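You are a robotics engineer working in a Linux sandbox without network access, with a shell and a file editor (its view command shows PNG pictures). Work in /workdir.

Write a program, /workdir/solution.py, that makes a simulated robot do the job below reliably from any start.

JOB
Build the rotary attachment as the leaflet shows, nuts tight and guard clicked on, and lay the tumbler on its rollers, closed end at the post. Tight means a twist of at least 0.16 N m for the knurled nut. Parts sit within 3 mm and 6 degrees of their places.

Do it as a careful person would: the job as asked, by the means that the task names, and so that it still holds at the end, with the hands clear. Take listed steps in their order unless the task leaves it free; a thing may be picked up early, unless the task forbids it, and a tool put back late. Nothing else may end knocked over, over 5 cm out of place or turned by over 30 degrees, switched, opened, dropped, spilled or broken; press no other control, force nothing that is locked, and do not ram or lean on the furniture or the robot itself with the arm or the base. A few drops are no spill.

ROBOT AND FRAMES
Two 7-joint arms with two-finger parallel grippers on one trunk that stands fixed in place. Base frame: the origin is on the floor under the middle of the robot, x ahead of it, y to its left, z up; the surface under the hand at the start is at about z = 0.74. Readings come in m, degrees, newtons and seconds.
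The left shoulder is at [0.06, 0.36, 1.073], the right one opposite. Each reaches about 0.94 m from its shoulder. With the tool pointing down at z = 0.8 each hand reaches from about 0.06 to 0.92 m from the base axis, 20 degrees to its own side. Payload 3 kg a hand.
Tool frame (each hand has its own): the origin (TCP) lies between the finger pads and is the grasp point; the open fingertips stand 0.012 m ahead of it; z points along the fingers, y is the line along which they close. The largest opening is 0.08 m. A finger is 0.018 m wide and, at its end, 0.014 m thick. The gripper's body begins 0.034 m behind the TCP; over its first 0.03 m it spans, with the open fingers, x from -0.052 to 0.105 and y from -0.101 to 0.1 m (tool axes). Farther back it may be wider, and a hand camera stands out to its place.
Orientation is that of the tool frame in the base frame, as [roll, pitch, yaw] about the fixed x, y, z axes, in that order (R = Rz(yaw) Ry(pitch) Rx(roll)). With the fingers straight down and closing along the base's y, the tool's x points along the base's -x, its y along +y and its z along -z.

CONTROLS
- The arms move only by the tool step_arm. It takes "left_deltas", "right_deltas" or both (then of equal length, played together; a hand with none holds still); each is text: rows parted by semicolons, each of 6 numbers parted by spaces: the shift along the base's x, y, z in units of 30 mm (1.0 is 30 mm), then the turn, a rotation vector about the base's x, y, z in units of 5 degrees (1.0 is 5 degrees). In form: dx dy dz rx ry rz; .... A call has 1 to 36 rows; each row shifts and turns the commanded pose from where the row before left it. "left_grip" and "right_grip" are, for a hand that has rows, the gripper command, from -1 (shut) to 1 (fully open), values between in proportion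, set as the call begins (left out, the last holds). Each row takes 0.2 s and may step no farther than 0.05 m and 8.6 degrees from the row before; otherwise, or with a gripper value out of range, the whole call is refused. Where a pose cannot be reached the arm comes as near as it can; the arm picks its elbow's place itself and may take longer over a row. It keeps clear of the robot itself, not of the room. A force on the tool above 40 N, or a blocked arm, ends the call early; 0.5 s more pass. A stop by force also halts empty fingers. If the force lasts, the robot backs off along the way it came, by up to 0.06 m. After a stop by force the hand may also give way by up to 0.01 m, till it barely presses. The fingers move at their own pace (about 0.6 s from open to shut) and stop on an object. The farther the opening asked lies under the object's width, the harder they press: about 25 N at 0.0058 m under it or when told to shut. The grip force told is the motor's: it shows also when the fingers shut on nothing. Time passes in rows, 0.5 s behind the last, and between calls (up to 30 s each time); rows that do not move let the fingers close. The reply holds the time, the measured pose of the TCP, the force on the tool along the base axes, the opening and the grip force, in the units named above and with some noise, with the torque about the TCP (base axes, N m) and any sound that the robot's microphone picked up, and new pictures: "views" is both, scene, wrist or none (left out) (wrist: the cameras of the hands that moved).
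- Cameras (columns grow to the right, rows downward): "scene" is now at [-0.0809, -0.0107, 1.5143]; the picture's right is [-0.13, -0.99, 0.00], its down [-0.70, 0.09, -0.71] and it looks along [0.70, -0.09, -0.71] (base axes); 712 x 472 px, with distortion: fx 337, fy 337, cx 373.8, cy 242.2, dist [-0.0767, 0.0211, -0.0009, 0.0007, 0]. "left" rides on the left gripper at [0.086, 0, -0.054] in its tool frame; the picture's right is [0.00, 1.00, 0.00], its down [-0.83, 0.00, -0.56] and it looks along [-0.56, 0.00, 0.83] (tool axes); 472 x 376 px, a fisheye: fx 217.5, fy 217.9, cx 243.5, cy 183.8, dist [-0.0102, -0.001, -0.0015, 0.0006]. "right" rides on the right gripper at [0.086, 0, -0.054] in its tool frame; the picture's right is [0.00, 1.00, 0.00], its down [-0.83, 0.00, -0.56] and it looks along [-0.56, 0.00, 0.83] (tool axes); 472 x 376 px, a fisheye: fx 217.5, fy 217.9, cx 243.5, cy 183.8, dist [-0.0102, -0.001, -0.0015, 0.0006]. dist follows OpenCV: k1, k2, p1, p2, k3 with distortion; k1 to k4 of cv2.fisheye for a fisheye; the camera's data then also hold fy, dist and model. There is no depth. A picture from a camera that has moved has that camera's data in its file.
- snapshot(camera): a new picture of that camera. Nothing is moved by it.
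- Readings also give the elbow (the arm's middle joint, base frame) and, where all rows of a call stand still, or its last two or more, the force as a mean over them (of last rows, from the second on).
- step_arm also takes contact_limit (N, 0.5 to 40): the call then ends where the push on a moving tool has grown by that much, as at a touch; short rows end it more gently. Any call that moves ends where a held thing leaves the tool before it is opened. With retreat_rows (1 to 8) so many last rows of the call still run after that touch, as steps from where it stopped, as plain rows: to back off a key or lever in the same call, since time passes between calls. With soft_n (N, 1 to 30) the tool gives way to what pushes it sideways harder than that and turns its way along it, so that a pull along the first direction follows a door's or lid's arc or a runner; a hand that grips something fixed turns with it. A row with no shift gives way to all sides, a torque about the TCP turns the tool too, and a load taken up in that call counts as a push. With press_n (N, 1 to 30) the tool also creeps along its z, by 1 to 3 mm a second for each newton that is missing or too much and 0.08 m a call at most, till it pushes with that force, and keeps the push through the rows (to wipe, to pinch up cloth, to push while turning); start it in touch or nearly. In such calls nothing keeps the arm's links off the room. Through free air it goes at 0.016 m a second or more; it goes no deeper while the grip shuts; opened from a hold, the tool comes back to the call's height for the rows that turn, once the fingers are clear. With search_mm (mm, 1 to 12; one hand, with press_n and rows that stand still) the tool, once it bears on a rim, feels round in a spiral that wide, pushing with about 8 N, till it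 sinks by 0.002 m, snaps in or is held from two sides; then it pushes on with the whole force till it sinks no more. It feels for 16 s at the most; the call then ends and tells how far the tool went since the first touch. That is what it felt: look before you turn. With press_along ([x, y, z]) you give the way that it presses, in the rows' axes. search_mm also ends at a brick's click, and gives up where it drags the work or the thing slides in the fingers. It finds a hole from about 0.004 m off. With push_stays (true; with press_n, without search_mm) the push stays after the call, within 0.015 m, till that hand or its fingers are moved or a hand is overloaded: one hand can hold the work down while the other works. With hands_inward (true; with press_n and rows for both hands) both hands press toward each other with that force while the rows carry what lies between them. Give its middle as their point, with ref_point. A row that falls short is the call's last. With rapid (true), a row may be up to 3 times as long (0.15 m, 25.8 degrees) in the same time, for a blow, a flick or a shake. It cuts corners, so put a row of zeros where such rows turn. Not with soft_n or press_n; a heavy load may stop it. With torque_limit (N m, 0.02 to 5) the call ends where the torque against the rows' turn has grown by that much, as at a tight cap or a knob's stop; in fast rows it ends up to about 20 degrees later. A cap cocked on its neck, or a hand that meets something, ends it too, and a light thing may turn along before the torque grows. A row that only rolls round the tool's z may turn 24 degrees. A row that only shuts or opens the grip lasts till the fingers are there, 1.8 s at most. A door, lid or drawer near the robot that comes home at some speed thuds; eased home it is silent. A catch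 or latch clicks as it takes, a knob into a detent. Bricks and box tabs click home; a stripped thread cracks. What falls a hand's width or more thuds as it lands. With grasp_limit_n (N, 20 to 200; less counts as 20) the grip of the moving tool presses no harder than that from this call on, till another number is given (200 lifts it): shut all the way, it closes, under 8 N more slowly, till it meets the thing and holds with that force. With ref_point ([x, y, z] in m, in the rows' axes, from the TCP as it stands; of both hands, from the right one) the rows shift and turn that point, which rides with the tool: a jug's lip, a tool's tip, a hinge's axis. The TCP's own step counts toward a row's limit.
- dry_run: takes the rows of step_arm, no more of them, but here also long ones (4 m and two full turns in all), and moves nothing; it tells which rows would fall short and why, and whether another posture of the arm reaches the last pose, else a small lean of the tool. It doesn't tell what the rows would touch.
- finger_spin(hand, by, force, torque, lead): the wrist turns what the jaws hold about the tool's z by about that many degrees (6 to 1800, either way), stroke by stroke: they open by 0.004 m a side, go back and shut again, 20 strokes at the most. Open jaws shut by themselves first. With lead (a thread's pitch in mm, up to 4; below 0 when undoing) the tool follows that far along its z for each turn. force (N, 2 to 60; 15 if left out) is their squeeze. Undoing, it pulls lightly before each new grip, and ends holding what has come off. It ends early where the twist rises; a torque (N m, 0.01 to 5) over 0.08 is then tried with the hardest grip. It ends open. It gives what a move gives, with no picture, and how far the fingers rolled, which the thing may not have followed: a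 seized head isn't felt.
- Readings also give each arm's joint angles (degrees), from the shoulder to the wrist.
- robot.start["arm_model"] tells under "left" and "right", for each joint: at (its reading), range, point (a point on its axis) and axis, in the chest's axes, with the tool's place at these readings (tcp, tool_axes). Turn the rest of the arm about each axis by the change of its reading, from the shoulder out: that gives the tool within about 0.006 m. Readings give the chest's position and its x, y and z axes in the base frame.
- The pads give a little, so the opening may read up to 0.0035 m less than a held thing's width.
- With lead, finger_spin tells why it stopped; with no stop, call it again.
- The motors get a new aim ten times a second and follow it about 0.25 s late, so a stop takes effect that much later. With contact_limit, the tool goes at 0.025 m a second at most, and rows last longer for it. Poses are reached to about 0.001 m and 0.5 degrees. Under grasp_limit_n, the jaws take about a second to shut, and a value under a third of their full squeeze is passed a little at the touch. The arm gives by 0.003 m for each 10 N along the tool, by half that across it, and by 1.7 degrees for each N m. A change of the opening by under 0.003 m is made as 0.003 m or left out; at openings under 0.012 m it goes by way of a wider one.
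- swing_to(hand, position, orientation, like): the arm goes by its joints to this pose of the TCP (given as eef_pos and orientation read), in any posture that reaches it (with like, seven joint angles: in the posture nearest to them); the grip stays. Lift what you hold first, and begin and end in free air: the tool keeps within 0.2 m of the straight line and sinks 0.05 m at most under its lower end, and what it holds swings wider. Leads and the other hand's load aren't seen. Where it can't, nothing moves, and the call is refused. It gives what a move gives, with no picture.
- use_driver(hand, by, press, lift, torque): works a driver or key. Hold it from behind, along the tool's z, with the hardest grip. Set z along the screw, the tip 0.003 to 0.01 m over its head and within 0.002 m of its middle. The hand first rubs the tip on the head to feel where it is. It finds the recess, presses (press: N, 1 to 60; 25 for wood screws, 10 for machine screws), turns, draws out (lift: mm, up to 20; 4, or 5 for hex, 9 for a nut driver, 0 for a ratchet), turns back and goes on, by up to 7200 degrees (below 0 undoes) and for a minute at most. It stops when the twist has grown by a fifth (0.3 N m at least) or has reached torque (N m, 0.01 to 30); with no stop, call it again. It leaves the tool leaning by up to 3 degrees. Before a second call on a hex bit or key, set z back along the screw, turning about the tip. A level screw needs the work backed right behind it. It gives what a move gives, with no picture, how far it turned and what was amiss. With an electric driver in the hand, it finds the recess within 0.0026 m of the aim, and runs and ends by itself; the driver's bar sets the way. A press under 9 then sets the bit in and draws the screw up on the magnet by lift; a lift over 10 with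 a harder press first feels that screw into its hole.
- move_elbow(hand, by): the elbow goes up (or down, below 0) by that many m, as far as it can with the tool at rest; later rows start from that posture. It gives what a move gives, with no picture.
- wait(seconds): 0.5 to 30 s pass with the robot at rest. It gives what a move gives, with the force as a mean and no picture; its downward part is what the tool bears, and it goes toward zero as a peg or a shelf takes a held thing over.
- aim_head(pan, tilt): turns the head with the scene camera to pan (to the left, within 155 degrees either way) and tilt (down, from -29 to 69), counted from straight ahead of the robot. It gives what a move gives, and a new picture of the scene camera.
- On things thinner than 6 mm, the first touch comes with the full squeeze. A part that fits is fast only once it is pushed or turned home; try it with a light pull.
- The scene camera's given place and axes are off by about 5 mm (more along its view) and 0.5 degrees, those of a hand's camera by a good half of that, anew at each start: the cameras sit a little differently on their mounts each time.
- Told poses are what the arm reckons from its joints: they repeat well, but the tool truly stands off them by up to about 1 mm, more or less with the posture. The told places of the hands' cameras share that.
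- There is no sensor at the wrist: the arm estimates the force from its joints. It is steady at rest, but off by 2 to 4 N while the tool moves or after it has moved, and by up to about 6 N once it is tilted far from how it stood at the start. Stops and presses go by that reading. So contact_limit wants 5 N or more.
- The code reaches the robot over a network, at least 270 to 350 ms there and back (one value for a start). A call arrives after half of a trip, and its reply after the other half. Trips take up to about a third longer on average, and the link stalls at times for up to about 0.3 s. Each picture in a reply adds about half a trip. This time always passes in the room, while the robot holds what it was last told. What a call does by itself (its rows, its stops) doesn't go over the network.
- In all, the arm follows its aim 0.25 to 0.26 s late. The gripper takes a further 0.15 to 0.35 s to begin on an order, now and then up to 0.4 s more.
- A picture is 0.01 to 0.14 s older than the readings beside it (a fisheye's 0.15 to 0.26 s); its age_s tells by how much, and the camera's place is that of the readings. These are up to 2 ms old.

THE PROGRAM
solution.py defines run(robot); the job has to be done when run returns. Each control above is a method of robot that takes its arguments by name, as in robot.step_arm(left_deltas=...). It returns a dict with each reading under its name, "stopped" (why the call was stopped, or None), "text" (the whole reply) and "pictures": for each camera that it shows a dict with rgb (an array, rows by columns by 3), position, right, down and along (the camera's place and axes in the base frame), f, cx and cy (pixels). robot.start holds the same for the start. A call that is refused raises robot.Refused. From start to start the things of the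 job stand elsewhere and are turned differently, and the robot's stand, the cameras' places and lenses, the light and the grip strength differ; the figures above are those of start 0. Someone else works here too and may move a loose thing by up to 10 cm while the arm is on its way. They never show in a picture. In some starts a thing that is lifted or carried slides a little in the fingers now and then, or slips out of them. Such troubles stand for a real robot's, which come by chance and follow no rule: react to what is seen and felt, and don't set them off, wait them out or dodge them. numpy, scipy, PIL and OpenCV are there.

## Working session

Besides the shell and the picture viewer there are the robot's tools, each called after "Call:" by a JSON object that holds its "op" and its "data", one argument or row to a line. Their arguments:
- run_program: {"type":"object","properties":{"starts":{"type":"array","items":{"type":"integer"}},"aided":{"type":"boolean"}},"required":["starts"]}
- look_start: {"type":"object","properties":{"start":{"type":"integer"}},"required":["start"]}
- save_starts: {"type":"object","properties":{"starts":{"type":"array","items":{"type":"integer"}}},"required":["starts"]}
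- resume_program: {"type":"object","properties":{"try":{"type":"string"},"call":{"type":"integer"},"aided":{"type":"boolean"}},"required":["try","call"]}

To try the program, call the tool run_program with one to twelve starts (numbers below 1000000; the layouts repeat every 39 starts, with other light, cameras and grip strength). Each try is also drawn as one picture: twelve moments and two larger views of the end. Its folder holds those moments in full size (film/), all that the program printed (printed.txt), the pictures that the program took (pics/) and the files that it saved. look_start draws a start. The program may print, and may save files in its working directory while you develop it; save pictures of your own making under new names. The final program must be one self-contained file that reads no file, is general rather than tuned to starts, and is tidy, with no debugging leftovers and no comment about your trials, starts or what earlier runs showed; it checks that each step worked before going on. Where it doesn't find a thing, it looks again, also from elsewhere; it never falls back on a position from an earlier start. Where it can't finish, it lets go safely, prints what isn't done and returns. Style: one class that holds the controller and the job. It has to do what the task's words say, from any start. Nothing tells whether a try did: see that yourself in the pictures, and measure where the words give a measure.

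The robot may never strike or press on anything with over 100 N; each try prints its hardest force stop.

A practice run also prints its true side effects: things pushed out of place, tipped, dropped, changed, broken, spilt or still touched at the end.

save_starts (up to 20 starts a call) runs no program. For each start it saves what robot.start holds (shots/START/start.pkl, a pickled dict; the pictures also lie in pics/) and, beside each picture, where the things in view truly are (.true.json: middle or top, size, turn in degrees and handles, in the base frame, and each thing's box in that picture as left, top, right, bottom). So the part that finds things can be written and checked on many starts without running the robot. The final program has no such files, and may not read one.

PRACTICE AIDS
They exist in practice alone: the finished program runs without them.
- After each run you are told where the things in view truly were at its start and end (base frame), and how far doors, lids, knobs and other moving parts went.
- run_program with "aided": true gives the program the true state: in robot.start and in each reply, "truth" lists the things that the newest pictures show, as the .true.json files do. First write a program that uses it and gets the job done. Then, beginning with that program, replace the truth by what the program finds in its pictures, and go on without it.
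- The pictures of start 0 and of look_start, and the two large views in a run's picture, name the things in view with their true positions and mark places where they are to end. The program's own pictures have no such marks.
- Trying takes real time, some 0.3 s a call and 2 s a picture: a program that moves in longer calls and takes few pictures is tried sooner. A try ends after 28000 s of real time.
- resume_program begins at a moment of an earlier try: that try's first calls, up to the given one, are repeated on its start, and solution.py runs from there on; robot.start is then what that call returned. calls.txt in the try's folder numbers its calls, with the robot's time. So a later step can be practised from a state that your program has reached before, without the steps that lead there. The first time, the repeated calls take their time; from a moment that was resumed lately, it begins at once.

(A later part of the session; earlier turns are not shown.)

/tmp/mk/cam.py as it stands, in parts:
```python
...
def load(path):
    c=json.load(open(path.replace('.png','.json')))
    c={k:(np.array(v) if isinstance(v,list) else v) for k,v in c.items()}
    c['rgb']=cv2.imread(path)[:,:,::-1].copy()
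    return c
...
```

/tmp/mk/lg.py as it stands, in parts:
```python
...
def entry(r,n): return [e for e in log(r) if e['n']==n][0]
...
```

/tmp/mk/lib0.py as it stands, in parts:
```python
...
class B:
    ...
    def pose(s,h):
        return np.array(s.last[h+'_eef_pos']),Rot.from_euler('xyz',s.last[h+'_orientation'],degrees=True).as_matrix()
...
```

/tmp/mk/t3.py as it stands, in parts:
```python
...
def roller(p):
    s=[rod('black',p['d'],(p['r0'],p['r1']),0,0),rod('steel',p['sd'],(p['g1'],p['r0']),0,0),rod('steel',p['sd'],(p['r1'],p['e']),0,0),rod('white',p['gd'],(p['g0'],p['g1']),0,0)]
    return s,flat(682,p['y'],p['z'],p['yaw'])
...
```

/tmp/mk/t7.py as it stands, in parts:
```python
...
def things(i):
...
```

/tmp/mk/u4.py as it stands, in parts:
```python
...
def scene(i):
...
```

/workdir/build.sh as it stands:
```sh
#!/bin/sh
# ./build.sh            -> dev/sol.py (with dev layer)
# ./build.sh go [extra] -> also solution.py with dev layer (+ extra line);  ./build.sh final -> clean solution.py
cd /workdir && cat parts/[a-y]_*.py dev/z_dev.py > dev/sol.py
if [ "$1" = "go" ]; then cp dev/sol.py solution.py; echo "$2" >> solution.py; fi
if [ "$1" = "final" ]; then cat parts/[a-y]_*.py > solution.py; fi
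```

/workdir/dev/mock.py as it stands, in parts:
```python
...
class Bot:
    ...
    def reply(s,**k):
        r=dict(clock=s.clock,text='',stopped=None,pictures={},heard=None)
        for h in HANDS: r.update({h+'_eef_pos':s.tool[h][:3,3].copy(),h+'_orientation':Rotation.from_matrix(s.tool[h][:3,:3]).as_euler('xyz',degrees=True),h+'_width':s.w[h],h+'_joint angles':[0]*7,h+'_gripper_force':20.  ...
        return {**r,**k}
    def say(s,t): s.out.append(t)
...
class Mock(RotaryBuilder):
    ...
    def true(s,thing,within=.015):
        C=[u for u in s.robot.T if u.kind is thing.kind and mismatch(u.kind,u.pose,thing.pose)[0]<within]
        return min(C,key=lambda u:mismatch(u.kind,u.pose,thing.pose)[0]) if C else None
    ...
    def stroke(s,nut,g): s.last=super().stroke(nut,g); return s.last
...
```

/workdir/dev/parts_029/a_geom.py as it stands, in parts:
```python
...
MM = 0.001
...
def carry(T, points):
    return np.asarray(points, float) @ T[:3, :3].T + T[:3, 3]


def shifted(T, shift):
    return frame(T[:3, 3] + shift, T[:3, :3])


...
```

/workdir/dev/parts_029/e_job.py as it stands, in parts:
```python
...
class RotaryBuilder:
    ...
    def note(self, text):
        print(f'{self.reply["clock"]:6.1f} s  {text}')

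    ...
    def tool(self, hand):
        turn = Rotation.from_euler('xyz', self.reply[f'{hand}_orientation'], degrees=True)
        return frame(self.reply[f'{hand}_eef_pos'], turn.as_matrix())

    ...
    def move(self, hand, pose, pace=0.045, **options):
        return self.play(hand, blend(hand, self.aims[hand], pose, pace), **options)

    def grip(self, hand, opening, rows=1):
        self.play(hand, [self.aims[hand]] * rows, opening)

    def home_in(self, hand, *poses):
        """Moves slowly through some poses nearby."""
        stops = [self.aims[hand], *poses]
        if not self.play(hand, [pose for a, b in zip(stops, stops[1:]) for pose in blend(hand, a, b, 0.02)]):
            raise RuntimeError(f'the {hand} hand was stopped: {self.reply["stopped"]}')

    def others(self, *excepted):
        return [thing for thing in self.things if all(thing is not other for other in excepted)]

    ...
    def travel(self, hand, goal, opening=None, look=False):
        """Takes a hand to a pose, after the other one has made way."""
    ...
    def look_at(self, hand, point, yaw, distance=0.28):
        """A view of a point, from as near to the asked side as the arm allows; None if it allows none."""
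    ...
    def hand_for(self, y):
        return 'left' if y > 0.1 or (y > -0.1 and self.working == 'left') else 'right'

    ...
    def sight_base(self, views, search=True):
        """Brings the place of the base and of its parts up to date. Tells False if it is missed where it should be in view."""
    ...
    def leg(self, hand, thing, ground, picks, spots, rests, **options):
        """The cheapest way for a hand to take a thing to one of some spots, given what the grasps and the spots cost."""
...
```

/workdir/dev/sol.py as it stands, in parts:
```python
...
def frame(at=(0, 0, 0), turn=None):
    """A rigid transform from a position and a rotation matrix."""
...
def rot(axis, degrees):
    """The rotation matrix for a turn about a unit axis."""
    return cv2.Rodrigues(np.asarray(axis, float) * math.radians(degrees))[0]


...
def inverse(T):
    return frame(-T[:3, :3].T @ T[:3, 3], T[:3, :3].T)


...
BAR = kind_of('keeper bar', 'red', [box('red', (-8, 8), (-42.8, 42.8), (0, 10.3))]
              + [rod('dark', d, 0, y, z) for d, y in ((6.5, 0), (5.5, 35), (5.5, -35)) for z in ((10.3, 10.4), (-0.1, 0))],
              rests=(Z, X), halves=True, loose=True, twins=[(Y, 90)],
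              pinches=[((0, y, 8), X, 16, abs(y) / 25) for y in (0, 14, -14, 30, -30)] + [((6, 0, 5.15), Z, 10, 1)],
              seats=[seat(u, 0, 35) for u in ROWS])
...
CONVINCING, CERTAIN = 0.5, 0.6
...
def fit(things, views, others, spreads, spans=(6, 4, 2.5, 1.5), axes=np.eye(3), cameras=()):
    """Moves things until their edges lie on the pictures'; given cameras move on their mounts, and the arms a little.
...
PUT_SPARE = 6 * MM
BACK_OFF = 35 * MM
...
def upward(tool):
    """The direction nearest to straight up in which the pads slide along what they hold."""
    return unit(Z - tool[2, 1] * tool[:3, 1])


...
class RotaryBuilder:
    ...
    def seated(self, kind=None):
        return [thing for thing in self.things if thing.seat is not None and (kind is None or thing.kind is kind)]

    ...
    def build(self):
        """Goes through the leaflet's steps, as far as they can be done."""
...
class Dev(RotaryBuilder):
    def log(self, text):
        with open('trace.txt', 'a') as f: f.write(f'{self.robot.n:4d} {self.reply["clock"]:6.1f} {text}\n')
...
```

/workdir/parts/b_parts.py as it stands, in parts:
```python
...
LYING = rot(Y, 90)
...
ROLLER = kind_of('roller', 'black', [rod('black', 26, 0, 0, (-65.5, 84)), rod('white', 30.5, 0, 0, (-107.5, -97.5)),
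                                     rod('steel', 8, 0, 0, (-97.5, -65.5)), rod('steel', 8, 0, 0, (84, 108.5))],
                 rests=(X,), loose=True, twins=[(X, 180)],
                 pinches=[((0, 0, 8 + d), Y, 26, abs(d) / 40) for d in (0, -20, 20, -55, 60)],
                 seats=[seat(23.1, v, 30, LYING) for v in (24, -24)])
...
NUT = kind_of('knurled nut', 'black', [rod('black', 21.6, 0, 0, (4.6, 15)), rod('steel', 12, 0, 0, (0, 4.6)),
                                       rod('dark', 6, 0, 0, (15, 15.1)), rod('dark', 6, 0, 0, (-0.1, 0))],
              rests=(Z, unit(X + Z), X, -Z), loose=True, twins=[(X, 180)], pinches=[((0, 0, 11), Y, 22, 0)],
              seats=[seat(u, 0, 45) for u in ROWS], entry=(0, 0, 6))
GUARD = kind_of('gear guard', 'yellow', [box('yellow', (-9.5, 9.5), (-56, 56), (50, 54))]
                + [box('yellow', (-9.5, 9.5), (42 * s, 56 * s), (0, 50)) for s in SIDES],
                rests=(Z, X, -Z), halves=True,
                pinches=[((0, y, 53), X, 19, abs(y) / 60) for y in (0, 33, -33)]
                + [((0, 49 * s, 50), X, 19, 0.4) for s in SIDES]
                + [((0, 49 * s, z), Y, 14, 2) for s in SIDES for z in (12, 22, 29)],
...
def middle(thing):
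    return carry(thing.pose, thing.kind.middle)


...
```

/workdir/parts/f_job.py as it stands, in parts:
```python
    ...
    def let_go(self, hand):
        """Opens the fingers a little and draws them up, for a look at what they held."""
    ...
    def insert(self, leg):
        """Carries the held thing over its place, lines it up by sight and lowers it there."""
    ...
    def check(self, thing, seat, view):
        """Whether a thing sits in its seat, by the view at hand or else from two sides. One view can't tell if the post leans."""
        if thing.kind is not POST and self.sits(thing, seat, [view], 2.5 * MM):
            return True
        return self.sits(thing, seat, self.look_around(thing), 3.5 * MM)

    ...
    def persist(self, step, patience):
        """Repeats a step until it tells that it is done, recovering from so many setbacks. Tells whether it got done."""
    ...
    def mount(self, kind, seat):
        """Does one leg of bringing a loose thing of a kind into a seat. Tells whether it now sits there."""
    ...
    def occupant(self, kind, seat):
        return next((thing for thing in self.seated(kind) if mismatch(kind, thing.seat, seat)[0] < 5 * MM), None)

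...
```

View /workdir/runs/030_start231/film.png

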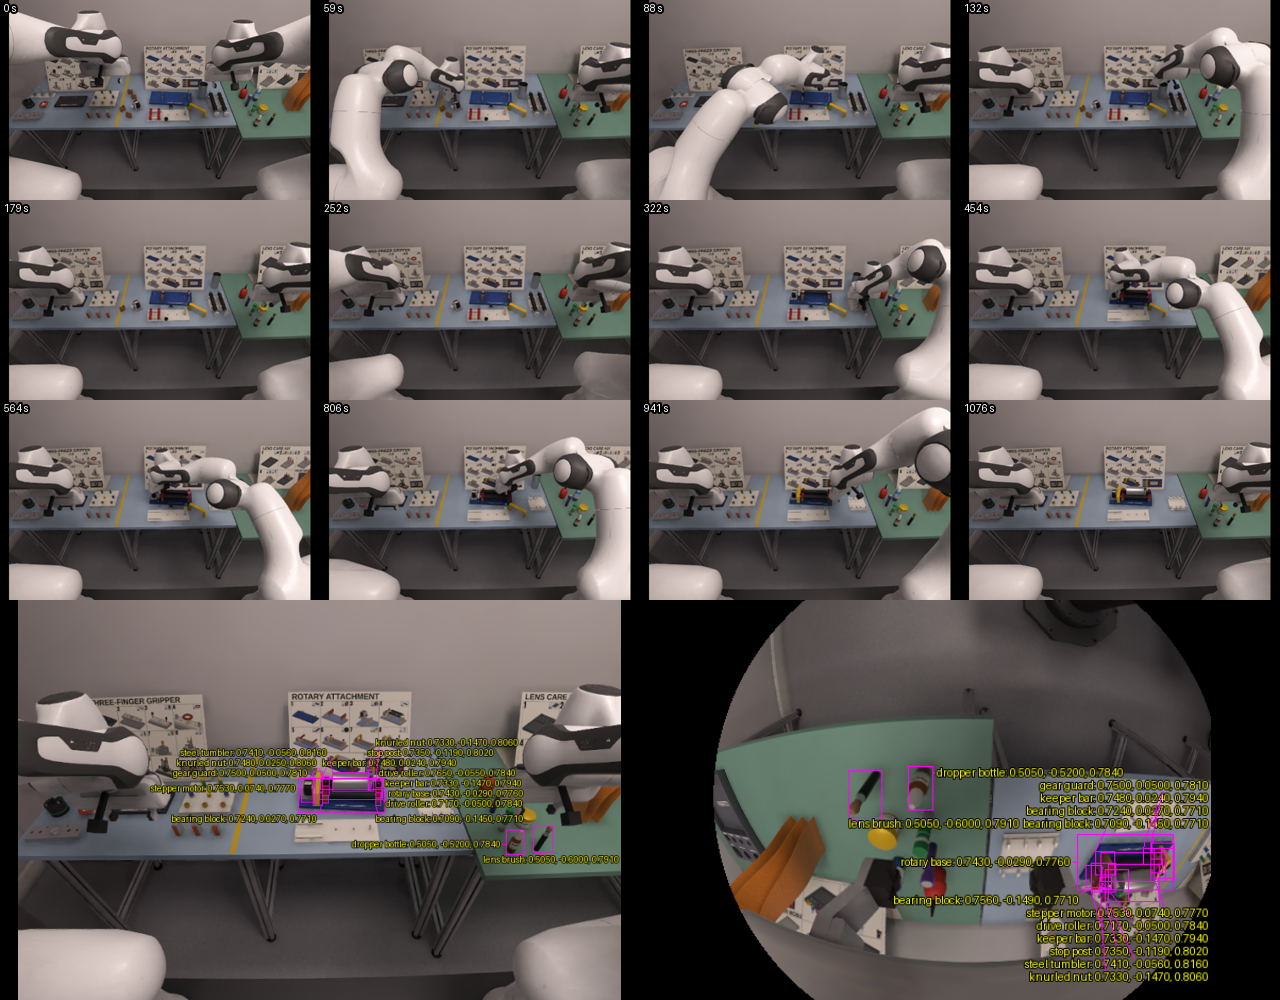

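```bash
cd /workdir/dev; python roll1.py 026 027 028 030 > roll1.txt 2>&1; python - <<'E'
import re,numpy as np
R=[]
for l in open('roll1.txt'):
    m=re.match(r'(\d+) (.) (\d+) grip z *(\S+) lean *(\d+) camside(\S+) roll err *(\S+) base err *(\S+) slid *(\S+) expected *(\S+) placed *(\S+) end *(\S+)',l)
    if m:
        g=m.groups(); r=[int(g[0]),g[1]=='l']+[float(v) for v in g[3:]]
        if r[0]>=220: r[-1]+=.4; r[-2]+=.4
        R.append(r)
R=np.array(R,float); R=R[np.isfinite(R).all(1)&(abs(R[:,-1])<6)]
print(len(R)); names='start left gripz lean cam rollerr baseerr slid expected placed end'.split()
y=(R[:,-1]+R[:,-2])/2
print('y',y.mean(),y.std(),np.sort(y).round(1))
for i in range(1,9): print(names[i],'mean %.2f sd %.2f corr %.2f'%(R[:,i].mean(),R[:,i].std(),np.corrcoef(R[:,i],y)[0,1]))
for cols in ([7],[7,4],[7,4,1],[7,4,1,2,3]):
    A=np.c_[np.ones(len(R)),R[:,cols]]; c=np.linalg.lstsq(A,y,rcond=None)[0]; r=y-A@c; print([names[k] for k in cols],c.round(2),r.std().round(2),r.min().round(1),r.max().round(1))
E
grep -n "def pinched" -A32 ../parts/c_vision.py; grep -n "def sight_base" -A22 ../parts/e_job.py; python - <<'E'
import json,glob
for t in json.load(open(glob.glob('/workdir/shots/0/pics/*scene.true.json')[0])):
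    print(t) if 'roller' in str(t) else None
E
```

```text
92
y 0.9108695652173913 1.1638304935725718 [-2.  -1.8 -1.7 -1.5 -1.5 -1.4 -1.2 -0.7 -0.7 -0.6 -0.6 -0.5 -0.4 -0.2
 -0.1  0.   0.1  0.1  0.1  0.2  0.2  0.2  0.2  0.2  0.4  0.4  0.4  0.4
  0.4  0.4  0.5  0.5  0.5  0.5  0.5  0.5  0.6  0.6  0.7  0.7  0.7  0.7
  0.8  0.8  0.8  0.8  0.9  0.9  0.9  1.   1.   1.1  1.2  1.3  1.3  1.3
  1.3  1.4  1.5  1.5  1.5  1.6  1.6  1.7  1.7  1.7  1.7  1.7  1.8  1.8
  1.8  1.8  1.9  1.9  1.9  2.   2.   2.1  2.2  2.2  2.3  2.3  2.4  2.5
  2.5  2.6  2.6  2.6  2.8  2.9  3.   3.5]
left mean 0.30 sd 0.46 corr -0.23
gripz mean 8.88 sd 16.33 corr 0.10
lean mean 12.57 sd 9.31 corr 0.04
cam mean -0.07 sd 1.00 corr -0.11
rollerr mean -0.05 sd 1.43 corr -0.53
baseerr mean 0.60 sd 1.22 corr 0.04
slid mean -0.12 sd 0.72 corr -0.56
expected mean 0.65 sd 1.05 corr 0.76
['slid'] [ 0.81 -0.9 ] 0.97 -2.6 2.7
['slid', 'cam'] [ 0.8  -0.89 -0.11] 0.96 -2.5 2.8
['slid', 'cam', 'left'] [ 0.88 -0.86 -0.1  -0.23] 0.96 -2.6 2.6
['slid', 'cam', 'left', 'gripz', 'lean'] [ 0.81 -1.01 -0.1   0.18  0.02 -0.02] 0.93 -2.5 2.9
271:def pinched(thing, taken, view, others):
272-    """The best fit of a held thing, which may have slid down or swung between the pads since it was taken in a given pose."""
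273-    axes, pads, best = view.tool[:3, :3] @ thing.axes, carry(view.tool, PAD_CENTRE * Z), Record(merit=-1)
274-    downs, swinging = (0, 6 * MM, 12 * MM), 0.13 if thing.kind.radius > 0.04 else 0.25
275-    ways = [(AS_TAKEN, 0, 0, 0)] + [(SLID, 0.07, 0, down) for down in downs]
276-    ways += [(SWUNG, swinging, turn, down) for turn in (0, 12, -12, 25, -25) for down in downs]
277-    if thing.kind is POST:
278-        ways = [(np.array(AS_TAKEN) / 50, 0, *dangle(view.tool @ taken, axes, pads, view))]
279-    kind = Record(shape=thing.kind.shape, middle=carry(inverse(taken), PAD_CENTRE * Z))
280-    for spreads, doubt, turn, down in ways:
281-        pose = shifted(turned(view.tool @ taken, rot(axes[:, 1], turn), pads), -down * axes[:, 2])
282-        guess = Record(kind=kind, taken=taken, pose=pose)
283-        fit([guess], [view], others, [spreads], NEAR_SPANS, axes)
284-        across, _, up = (middle(guess) - pads) @ axes / MM
285-        guess.merit = guess.quality - doubt - np.clip(0.02 * (abs(across) - 2), 0, 0.1) - np.clip(0.04 * (up - 1.5), 0, 0.1)
286-        best = max(best, guess, key=lambda option: option.merit)
287-        if best.merit > 0.68 and spreads is SWUNG:
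288-            break
289-    return best
290-
291-
292-def outdoes(views, thing, rival, others):
293-    """Whether a look-alike pose beats the expected one: by its edges, on average and in sum, and by its colours."""
294-    gain = (thing.quality - 0.3) * thing.support - (rival.quality - 0.3) * rival.support
295-    if thing.quality < rival.quality + 0.04 or gain < 0.03 * max(thing.support, rival.support):
296-        return False
297-    placed, total, count = [(t.kind.shape, t.pose) for t in (thing, rival, *others)], 0, 20
298-    for view in views:
299-        pixels = 2.0 * np.argwhere((covered(view, placed[:2], 0) * open_field(view))[::2, ::2])[:, ::-1]
300-        stuffs = []
301-        for solids in (gather([own] + placed[2:]) for own in placed[:2]):
302-            index = cast(solids, eye_of(view)[:3, 3], rays_of(view, pixels))[0]
303-            stuffs.append(np.where(index >= 0, solids.stuff[index], 'table'))
422:    def sight_base(self, views, search=True):
423-        """Brings the place of the base and of its parts up to date. Tells False if it is missed where it should be in view."""
424-        fixed = [thing for thing in self.seated() if not thing.kind.round]
425-        whole = self.assembly(fixed, self.base.pose)
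426-        fit([whole], views, self.others(self.base, *fixed), [STAYING], (8, 5, 3, 1.5))
427-        if self.held and whole.support < 30:
428-            return True
429-        if search and whole.quality < 1.1 * CONVINCING:
430-            offsets = [step * np.array([math.cos(a), math.sin(a), 0]) for step in (0.012, 0.03, 0.06) for a in range(6)]
431-            guesses = [shifted(self.base.pose, offset) for offset in [0, *offsets]]
432-            guesses += [guess @ frame(turn=rot(Z, flip)) for flip in (0, 180)
433-                        for guess in itertools.islice(scan(BASE, Z, views, [], AREA), 1)]
434-            for guess in guesses:
435-                other = self.assembly(self.seated(), guess)
436-                for spans in ((25, 16, 12, 8), (8, 5, 3, 1.5)):
437-                    fit([other], views, self.others(self.base, *self.seated()), [RESTING], spans)
438-                whole = clearest([whole, other])
439-                if whole.quality > CERTAIN:
440-                    break
441-        if whole.quality < (0.9 if search else 0.65) * CONVINCING:
442-            return False
443-        self.base.pose, self.base.quality = whole.pose, whole.quality
444-        for thing in self.seated():
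```

```bash
cd /workdir; grep -n "def look_around" -A16 parts/e_job.py; grep -n "def anchored" -A5 parts/e_job.py; sed -n 444,458p parts/e_job.py; grep -n "^def fit" -A48 parts/c_vision.py; grep -n "^def way_out" -A18 parts/d_plan.py; grep -n "^def upward" -A8 parts/d_plan.py;  grep -n "^def pointing" -A6 parts/*.py; grep -n "PUT_SPARE.*=\|BACK_OFF.*=\|^AS_TAKEN\|^SLID\|^RESTING\|^CONVINCING" parts/*.py | head -8
```

```text
280:    def look_around(self, thing):
281-        """Two near views of a thing, from different sides."""
282-        point = middle(thing)
283-        return [view for yaw in (-45, 45) if (view := self.look_at(self.hand_for(point[1]), point, yaw, 0.18))]
284-
285-    def hand_for(self, y):
286-        return 'left' if y > 0.1 or (y > -0.1 and self.working == 'left') else 'right'
287-
288-    def hunt(self, kind, near):
289-        """Looks for one more thing of a kind: from several sides around a point, then all over the table."""
290-        around = np.clip([(near[i] - 0.18, near[i] + 0.18) for i in (0, 1)], *np.transpose(AREA)[..., None])
291-        rounds = [(around, [(near[0], near[1], yaw) for yaw in (0, 70, -70)])]
292-        for y in sorted((-0.25, 0.05, 0.35), key=lambda y: abs(y - near[1])):
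293-            rounds.append((AREA, [(x, y, yaw) for x, yaw in ((0.6, 45), (0.85, 0), (0.7, -45))]))
294-        self.rise()
295-        for area, stops in rounds:
296-            views = []
45:    def anchored(self, hand):
46-        """Whether the fingers squeeze something that they do not carry."""
47-        return self.held is None and self.opening(hand) > 0.01 and self.reply[f'{hand}_gripper_force'] > 3
48-
49-    def play(self, hand, poses, opening=None, look=False, **options):
50-        """Steps a hand through poses, a row each. Tells whether it got through without a stop."""
        for thing in self.seated():
            thing.pose = self.base.pose @ thing.seat
        return True

    def track_base(self, hand):
        """Sights the base in the newest view, or else from farther off. Tells whether the hand stayed where it was."""
        if self.sight_base([self.view(hand)]):
            return True
        self.note('the base is not where it was; looking for it')
        views = []
        for yaw in (0, 50, -50):
            views += filter(None, [self.look_at(hand, self.base.pose[:3, 3], yaw, 0.33)])
            if len(views) > 1 and self.sight_base(views):
                return False
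        raise RuntimeError('the base was not found')
201:def fit(things, views, others, spreads, spans=(6, 4, 2.5, 1.5), axes=np.eye(3), cameras=()):
202-    """Moves things until their edges lie on the pictures'; given cameras move on their mounts, and the arms a little.
203-
204-    Each thing is held to its first pose by six spreads (shifts and turns along the given axes).
205-    Afterwards it has a quality from 0 to 1 and the number of edge points that were in view.
206-    """
207-    bodies = [*things, *cameras, *(views if cameras else ())]
208-    slots = {id(body): slice(6 * i, 6 * i + 6) for i, body in enumerate(bodies)}
209-    spreads = list(spreads) + [MOUNTING] * len(cameras)
210-    stiffness = 1 / np.concatenate(spreads + [ARM_ERROR] * (len(bodies) - len(spreads))) ** 2
211-    drift = np.zeros(len(stiffness))
212-    for body in bodies[len(things):]:
213-        drift[slots[id(body)]] = np.r_[body.error[:3, 3], rotvec(body.error[:3, :3])]
214-    for span in spans:
215-        rows = []
216-        for thing, view in itertools.product(things + [None] * bool(cameras), views):
217-            edges = outline(view, thing, others) if thing else pad_edges(view)
218-            if edges is None:
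219-                continue
220-            offset, merit = edge_offsets(view, edges, span)
221-            nudged = project(view, edges.points + 1e-5 * np.eye(3)[:, None]) - edges.pixels
222-            pull = (nudged * edges.normals).sum(2).T / 1e-5
223-            movers = [(thing, frame(middle(thing), axes), 1), (view, view.tool, -1)] if thing else []
224-            table = np.zeros((len(offset), len(drift)))
225-            for body, origin, sign in movers + [(view.camera, eye_of(view), -1)]:
226-                if id(body) in slots:
227-                    lever = np.cross(edges.points - origin[:3, 3], pull)
228-                    table[:, slots[id(body)]] = sign * np.hstack([pull @ origin[:3, :3], lever @ origin[:3, :3]])
229-            rows.append((table, offset, merit, edges.weights, np.full(len(offset), id(thing))))
230-        if not rows:
231-            for thing in things:
232-                thing.quality, thing.support = 0, 0
233-            return
234-        table, offset, merit, share, owner = map(np.concatenate, zip(*rows))
235-        step = np.zeros(len(drift))
236-        for width in (span, span / 2, span / 3):
237-            weight = share * merit / (1 + ((offset - table @ step) / width) ** 2) / max(1, span / 2) ** 2
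238-            normal = table.T @ (table * weight[:, None]) + np.diag(stiffness)
239-            step = np.linalg.solve(normal, table.T @ (weight * offset) - stiffness * drift)
240-        drift += step
241-        match = np.minimum(1, merit / 0.4) * np.exp(-0.5 * ((offset - table @ step) / 1.1) ** 2)
242-        for thing in things:
243-            origin, mine = frame(middle(thing), axes), owner == id(thing)
244-            thing.pose = origin @ nudge(step[slots[id(thing)]]) @ inverse(origin) @ thing.pose
245-            thing.support = share[mine].sum()
246-            thing.quality = (share * match)[mine].sum() / (thing.support + 6)
247-        for body in bodies[len(things):]:
248-            body.error = body.error @ nudge(step[slots[id(body)]])
249-        for view in views if cameras else ():
71:def way_out(tool, opening, kind, pose):
72-    """The direction in which the open fingers get off a thing: up or, from under a part of it, well backward."""
73-    tips = carry(tool, hand_points(round(opening / MM))[0])
74-    ways = [unit((1 - back) * upward(tool) - back * tool[:3, 2]) for back in (0, 0.4, 0.7, 1, 1.3)]
75-    swept = [carry(inverse(pose), tips + np.arange(4, 60, 4)[:, None, None] * MM * way) for way in ways[:-1]]
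76-    rooms = np.minimum([gap(kind.shape, points).min() for points in swept], MM)
77-    first = np.argmax(rooms > rooms.max() - 2 * MM)
78-    return ways[first + (first > 0)]
79-
80-
81-def arch(needs):
82-    """Heights for the rows of a move that are nowhere under the needs; they rise late and sink early."""
83-    rows = np.arange(len(needs))
84-    heights = (needs - 15 * MM * np.maximum(0, np.abs(rows[:, None] - rows) - 2)).max(1)
85-    return np.minimum(np.maximum.accumulate(heights), np.maximum.accumulate(heights[::-1])[::-1])
86-
87-
88-def lifted(pose, height):
89-    return shifted(pose, (height - pose[2, 3]) * Z)
66:def upward(tool):
67-    """The direction nearest to straight up in which the pads slide along what they hold."""
68-    return unit(Z - tool[2, 1] * tool[:3, 1])
69-
70-
71-def way_out(tool, opening, kind, pose):
72-    """The direction in which the open fingers get off a thing: up or, from under a part of it, well backward."""
73-    tips = carry(tool, hand_points(round(opening / MM))[0])
74-    ways = [unit((1 - back) * upward(tool) - back * tool[:3, 2]) for back in (0, 0.4, 0.7, 1, 1.3)]
parts/d_plan.py:13:def pointing(yaw, lean):
parts/d_plan.py-14-    """A tool orientation: straight down with the camera toward the robot, leaned forward, then turned."""
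parts/d_plan.py-15-    return rot(Z, yaw) @ rot(Y, -lean) @ DOWN
parts/d_plan.py-16-
parts/d_plan.py-17-
parts/d_plan.py-18-def shoulder_of(hand):
parts/d_plan.py-19-    return np.array([0.06, 0.36 * HANDS[hand], 1.073])
parts/c_vision.py:13:RESTING = (20 * MM, 20 * MM, 0.05 * MM, 0.0005, 0.0005, 0.4)
parts/c_vision.py:15:AS_TAKEN = (2 * MM, 0.2 * MM, 0.15 * MM, 0.001, 0.001, 0.002)
parts/c_vision.py:16:SLID = (2 * MM, 0.2 * MM, 3 * MM, 0.001, 0.001, 0.002)
parts/c_vision.py:23:CONVINCING, CERTAIN = 0.5, 0.6
parts/d_plan.py:8:PUT_SPARE = 6 * MM
parts/d_plan.py:9:BACK_OFF = 35 * MM
parts/d_plan.py:454:            onward = {hand: np.min([(grasp_costs(hand, kind, spots, PUT_SPARE, ground, ease=True)[0] + costs[:, None]).min(0)
parts/e_job.py:505:                costs, tools = holds(hand, thing.kind, spots, grip[None], np.array([width]), PUT_SPARE, ground, ease=True)
```

```bash
cd /workdir; grep -n "\.fast\|\.thread" parts/*.py dev/z_dev.py dev/mock.py | cut -c1-150; python - <<'E'
import sys
sys.path.insert(0,'dev'); from ed import Ed
with Ed('parts/f_job.py') as R:
    R('''            place = self.insert(leg)
            if self.check(thing, shifted(place, kind.entry * (kind is NUT)), self.let_go(leg.hand)):
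                thing.seat, thing.pose = place, self.base.pose @ place
                thing.fast, thing.thread = kind is not NUT and kind is not GUARD, kind.entry[2]
                return True
''','''            place = self.insert(leg)
            thing.hand, thing.tool = leg.hand, self.aims[leg.hand]
            if self.check(thing, shifted(place, kind.entry * (kind is NUT)), self.let_go(leg.hand)):
                thing.seat, thing.pose, thing.thread, thing.done = place, self.base.pose @ place, kind.entry[2], False
                return True
''')
    R('''    def twist(self, stroke, squeeze, degrees, step, **options):
''','''    def centre(self, roller):
        """Looks at a roller from the side. Tells whether it lies midway between its blocks; if not, slides it along the slots."""
        hand, end = roller.hand, carry(roller.pose, -65 * MM * Z)
        view = self.look_at(self.hand_for(end[1]), end, 0, 0.16)
        if not (view and self.sight_base([view], search=False)):
            return True
        seen = Record(kind=ROLLER, pose=roller.pose)
        fit([seen], [view], self.others(roller), [IN_SLOTS], axes=self.base.pose[:3, :3])
        axis = roller.pose[:3, 2]
        off = (middle(seen) - middle(roller)) @ axis
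        if seen.quality < CONVINCING or abs(off) < (1.3 + self.unrest) * MM:
            return True
        self.travel(hand, shifted(roller.tool, HOVER * upward(roller.tool)), roller.width + PUT_SPARE + 0.5 * MM)
        self.home_in(hand, shifted(roller.tool, BACK_OFF * upward(roller.tool)))
        if not self.move(hand, roller.tool, 0.007, contact_limit=9) and self.tool(hand)[2, 3] > roller.tool[2, 3] + 3 * MM:
            raise RuntimeError('the fingers met something on the way down to the roller')
        self.grip(hand, 0)
        self.move(hand, shifted(self.aims[hand], -off * axis), 0.001, contact_limit=9)
        self.let_go(hand)
        return False

    def twist(self, stroke, squeeze, degrees, step, **options):
''')
    R('''        for kind in ORDER:
            for seat in sorted(kind.seats, key=lambda seat: (seat[0, 3] > 0, -(self.base.pose @ seat)[0, 3])):
                if not self.occupant(kind, seat) and not self.persist(lambda: self.mount(kind, seat), 10):
                    return
                thing, fasten = self.occupant(kind, seat), self.tighten if kind is NUT else self.click
                thing.fast = thing.fast or self.persist(lambda: fasten(thing), 3)
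                self.note(f'{kind.name}: ' + ('done' if thing.fast else 'in place, but not fast'))
''','''        for kind in ORDER:
            finish = {ROLLER.name: self.centre, NUT.name: self.tighten, GUARD.name: self.click}.get(kind.name)
            for seat in sorted(kind.seats, key=lambda seat: (seat[0, 3] > 0, -(self.base.pose @ seat)[0, 3])):
                if not self.occupant(kind, seat) and not self.persist(lambda: self.mount(kind, seat), 10):
                    return
                thing = self.occupant(kind, seat)
                thing.done = thing.done or not finish or self.persist(lambda: finish(thing), 3)
                self.note(f'{kind.name}: ' + ('done' if thing.done else f'not {FINISHED[kind.name]}'))
''')
    R('''        left = [f'{kind.name} not {"in place" if thing is None else "fast"}' for kind in ORDER for seat in kind.seats
                if (thing := self.occupant(kind, seat)) is None or not thing.fast]
''','''        left = [f'{kind.name} not {FINISHED.get(kind.name, "in place") if thing else "in place"}'
                for kind in ORDER for seat in kind.seats if not ((thing := self.occupant(kind, seat)) and thing.done)]
''')
with Ed('parts/e_job.py') as R:
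    R('''HOVER = 55 * MM
''','''IN_SLOTS = (3 * MM, 1 * MM, 0.3 * MM, 0.001, 0.002, 0.005)
HOVER = 55 * MM
''')
    R('''EASY_POSTURE = [0, -15, 0, 138, 0, 57, 0]
''','''EASY_POSTURE = [0, -15, 0, 138, 0, 57, 0]
FINISHED = {ROLLER.name: 'centred', NUT.name: 'tight', GUARD.name: 'clicked on'}
''')
with Ed('parts/b_parts.py') as R:
    R('seats=[seat(23.1, v, 30, LYING)','seats=[seat(22.8, v, 30, LYING)')
E
grep -n "^class Record" -A6 parts/a_geom.py; grep -n "Record *=" parts/a_geom.py; grep -n "import" parts/a_geom.py; awk 'length>130' parts/*.py
```

```text
parts/f_job.py:214:                thing.fast, thing.thread = kind is not NUT and kind is not GUARD, kind.entry[2]
parts/f_job.py:223:        start = shifted(nut.pose @ stroke.grip, nut.thread * Z)
parts/f_job.py:227:            return shifted(turned(start, rot(Z, -turn), nut.pose[:3, 3]), -min(nut.thread, turn / 360 * NUT_PITCH) * Z)
parts/f_job.py:241:        sunk = min(nut.thread, made / 360 * NUT_PITCH)
parts/f_job.py:244:        nut.thread -= sunk
parts/f_job.py:279:        start = shifted(nut.pose @ stroke.grip, nut.thread * Z)
parts/f_job.py:284:            if (to_go := nut.thread / NUT_PITCH * 360) < 20:
parts/f_job.py:329:                thing.fast = thing.fast or self.persist(lambda: fasten(thing), 3)
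parts/f_job.py:330:                self.note(f'{kind.name}: ' + ('done' if thing.fast else 'in place, but not fast'))
parts/f_job.py:341:                if (thing := self.occupant(kind, seat)) is None or not thing.fast]
8:import contextlib
9:import itertools
10:import math
11:from functools import lru_cache
12:from types import SimpleNamespace as Record
14:import cv2
15:import numpy as np
16:from scipy import ndimage
17:from scipy.spatial import ConvexHull
18:from scipy.spatial.transform import Rotation
```

```bash
cd /workdir; cat > dev/x_roll.py <<'E'
_sh = Dev.sight_held
def _s(self, view):
    _sh(self, view); t = self.held
    if t.kind is ROLLER:
        d = (1.6, -1.6)[len(self.seated(ROLLER)) ^ (int(self.base.pose[1, 3] * 200) & 1)] * MM
        t.pose = t.pose @ frame(d * Z); t.in_hand = t.in_hand @ frame(d * Z)
Dev.sight_held = _s
_fit = fit
def fit(things, views, others, spreads, *a, **k):
    was = middle(things[0]) if things and spreads and spreads[0] is IN_SLOTS else None
    _fit(things, views, others, spreads, *a, **k)
    if was is not None:
        b = _B[0]; T = b.reply.get('truth') or []; T = T['things'] if isinstance(T, dict) else T
        B = [t for t in T if t['name'] == 'rotary base']; Rs = [t for t in T if t['name'] == 'drive roller']; u = np.nan
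        if B and Rs: u = ((np.array(min(Rs, key=lambda t: np.linalg.norm(t['centre'] - was))['centre']) - B[0]['centre']) @ rot(Z, B[0]['yaw']) / MM)[0]
        text = 'slot %s est %.1f true %.1f q%.2f' % (b.working[0], carry(inverse(b.base.pose), middle(things[0]))[0] / MM, u, things[0].quality)
        b.log(text); print(b.robot.n, text)
_B = []
class Enough(Exception): pass
_m = Dev.mount
def _mm(self, kind, seat):
    if kind is BAR: raise Enough()
    return _m(self, kind, seat)
Dev.mount = _mm
def ENTRY(b):
    _B.append(b)
    try: b.build()
    except Enough: pass
E
python - <<'E'
import sys
sys.path.insert(0,'dev'); from ed import Ed
with Ed('dev/mock.py') as R:
    R("    def stroke(s,nut,g):","    def centre(s,r): return bool(s.look_at(s.hand_for(carry(r.pose,-.065*Z)[1]),carry(r.pose,-.065*Z),0,.16)) or s.robot.say('NOVIEW') or True\n    def stroke(s,nut,g):")
E
./build.sh go "$(cat dev/x_roll.py)"; cd dev; timeout 300 python mock.py 0 7 2>&1 | cut -c1-400
```

```text
L7 d0 s0 cpu50 calls337 t796 blL7/7(2) blL7/7(1) tu>L15/15(12) blL30/30(6) blL45/45(8) moL0/0(0) roL23/23(5) roR15/17(11) baL0/0(2) baL22/22(3) nuL0/0(1) [L0 270 z14] po>L0/0(15) nu>L5/22(11) nuL22/22(2) [R22 110 z17] guL0/0(2) poL15/15(1) tuL52/37(6) OK
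```

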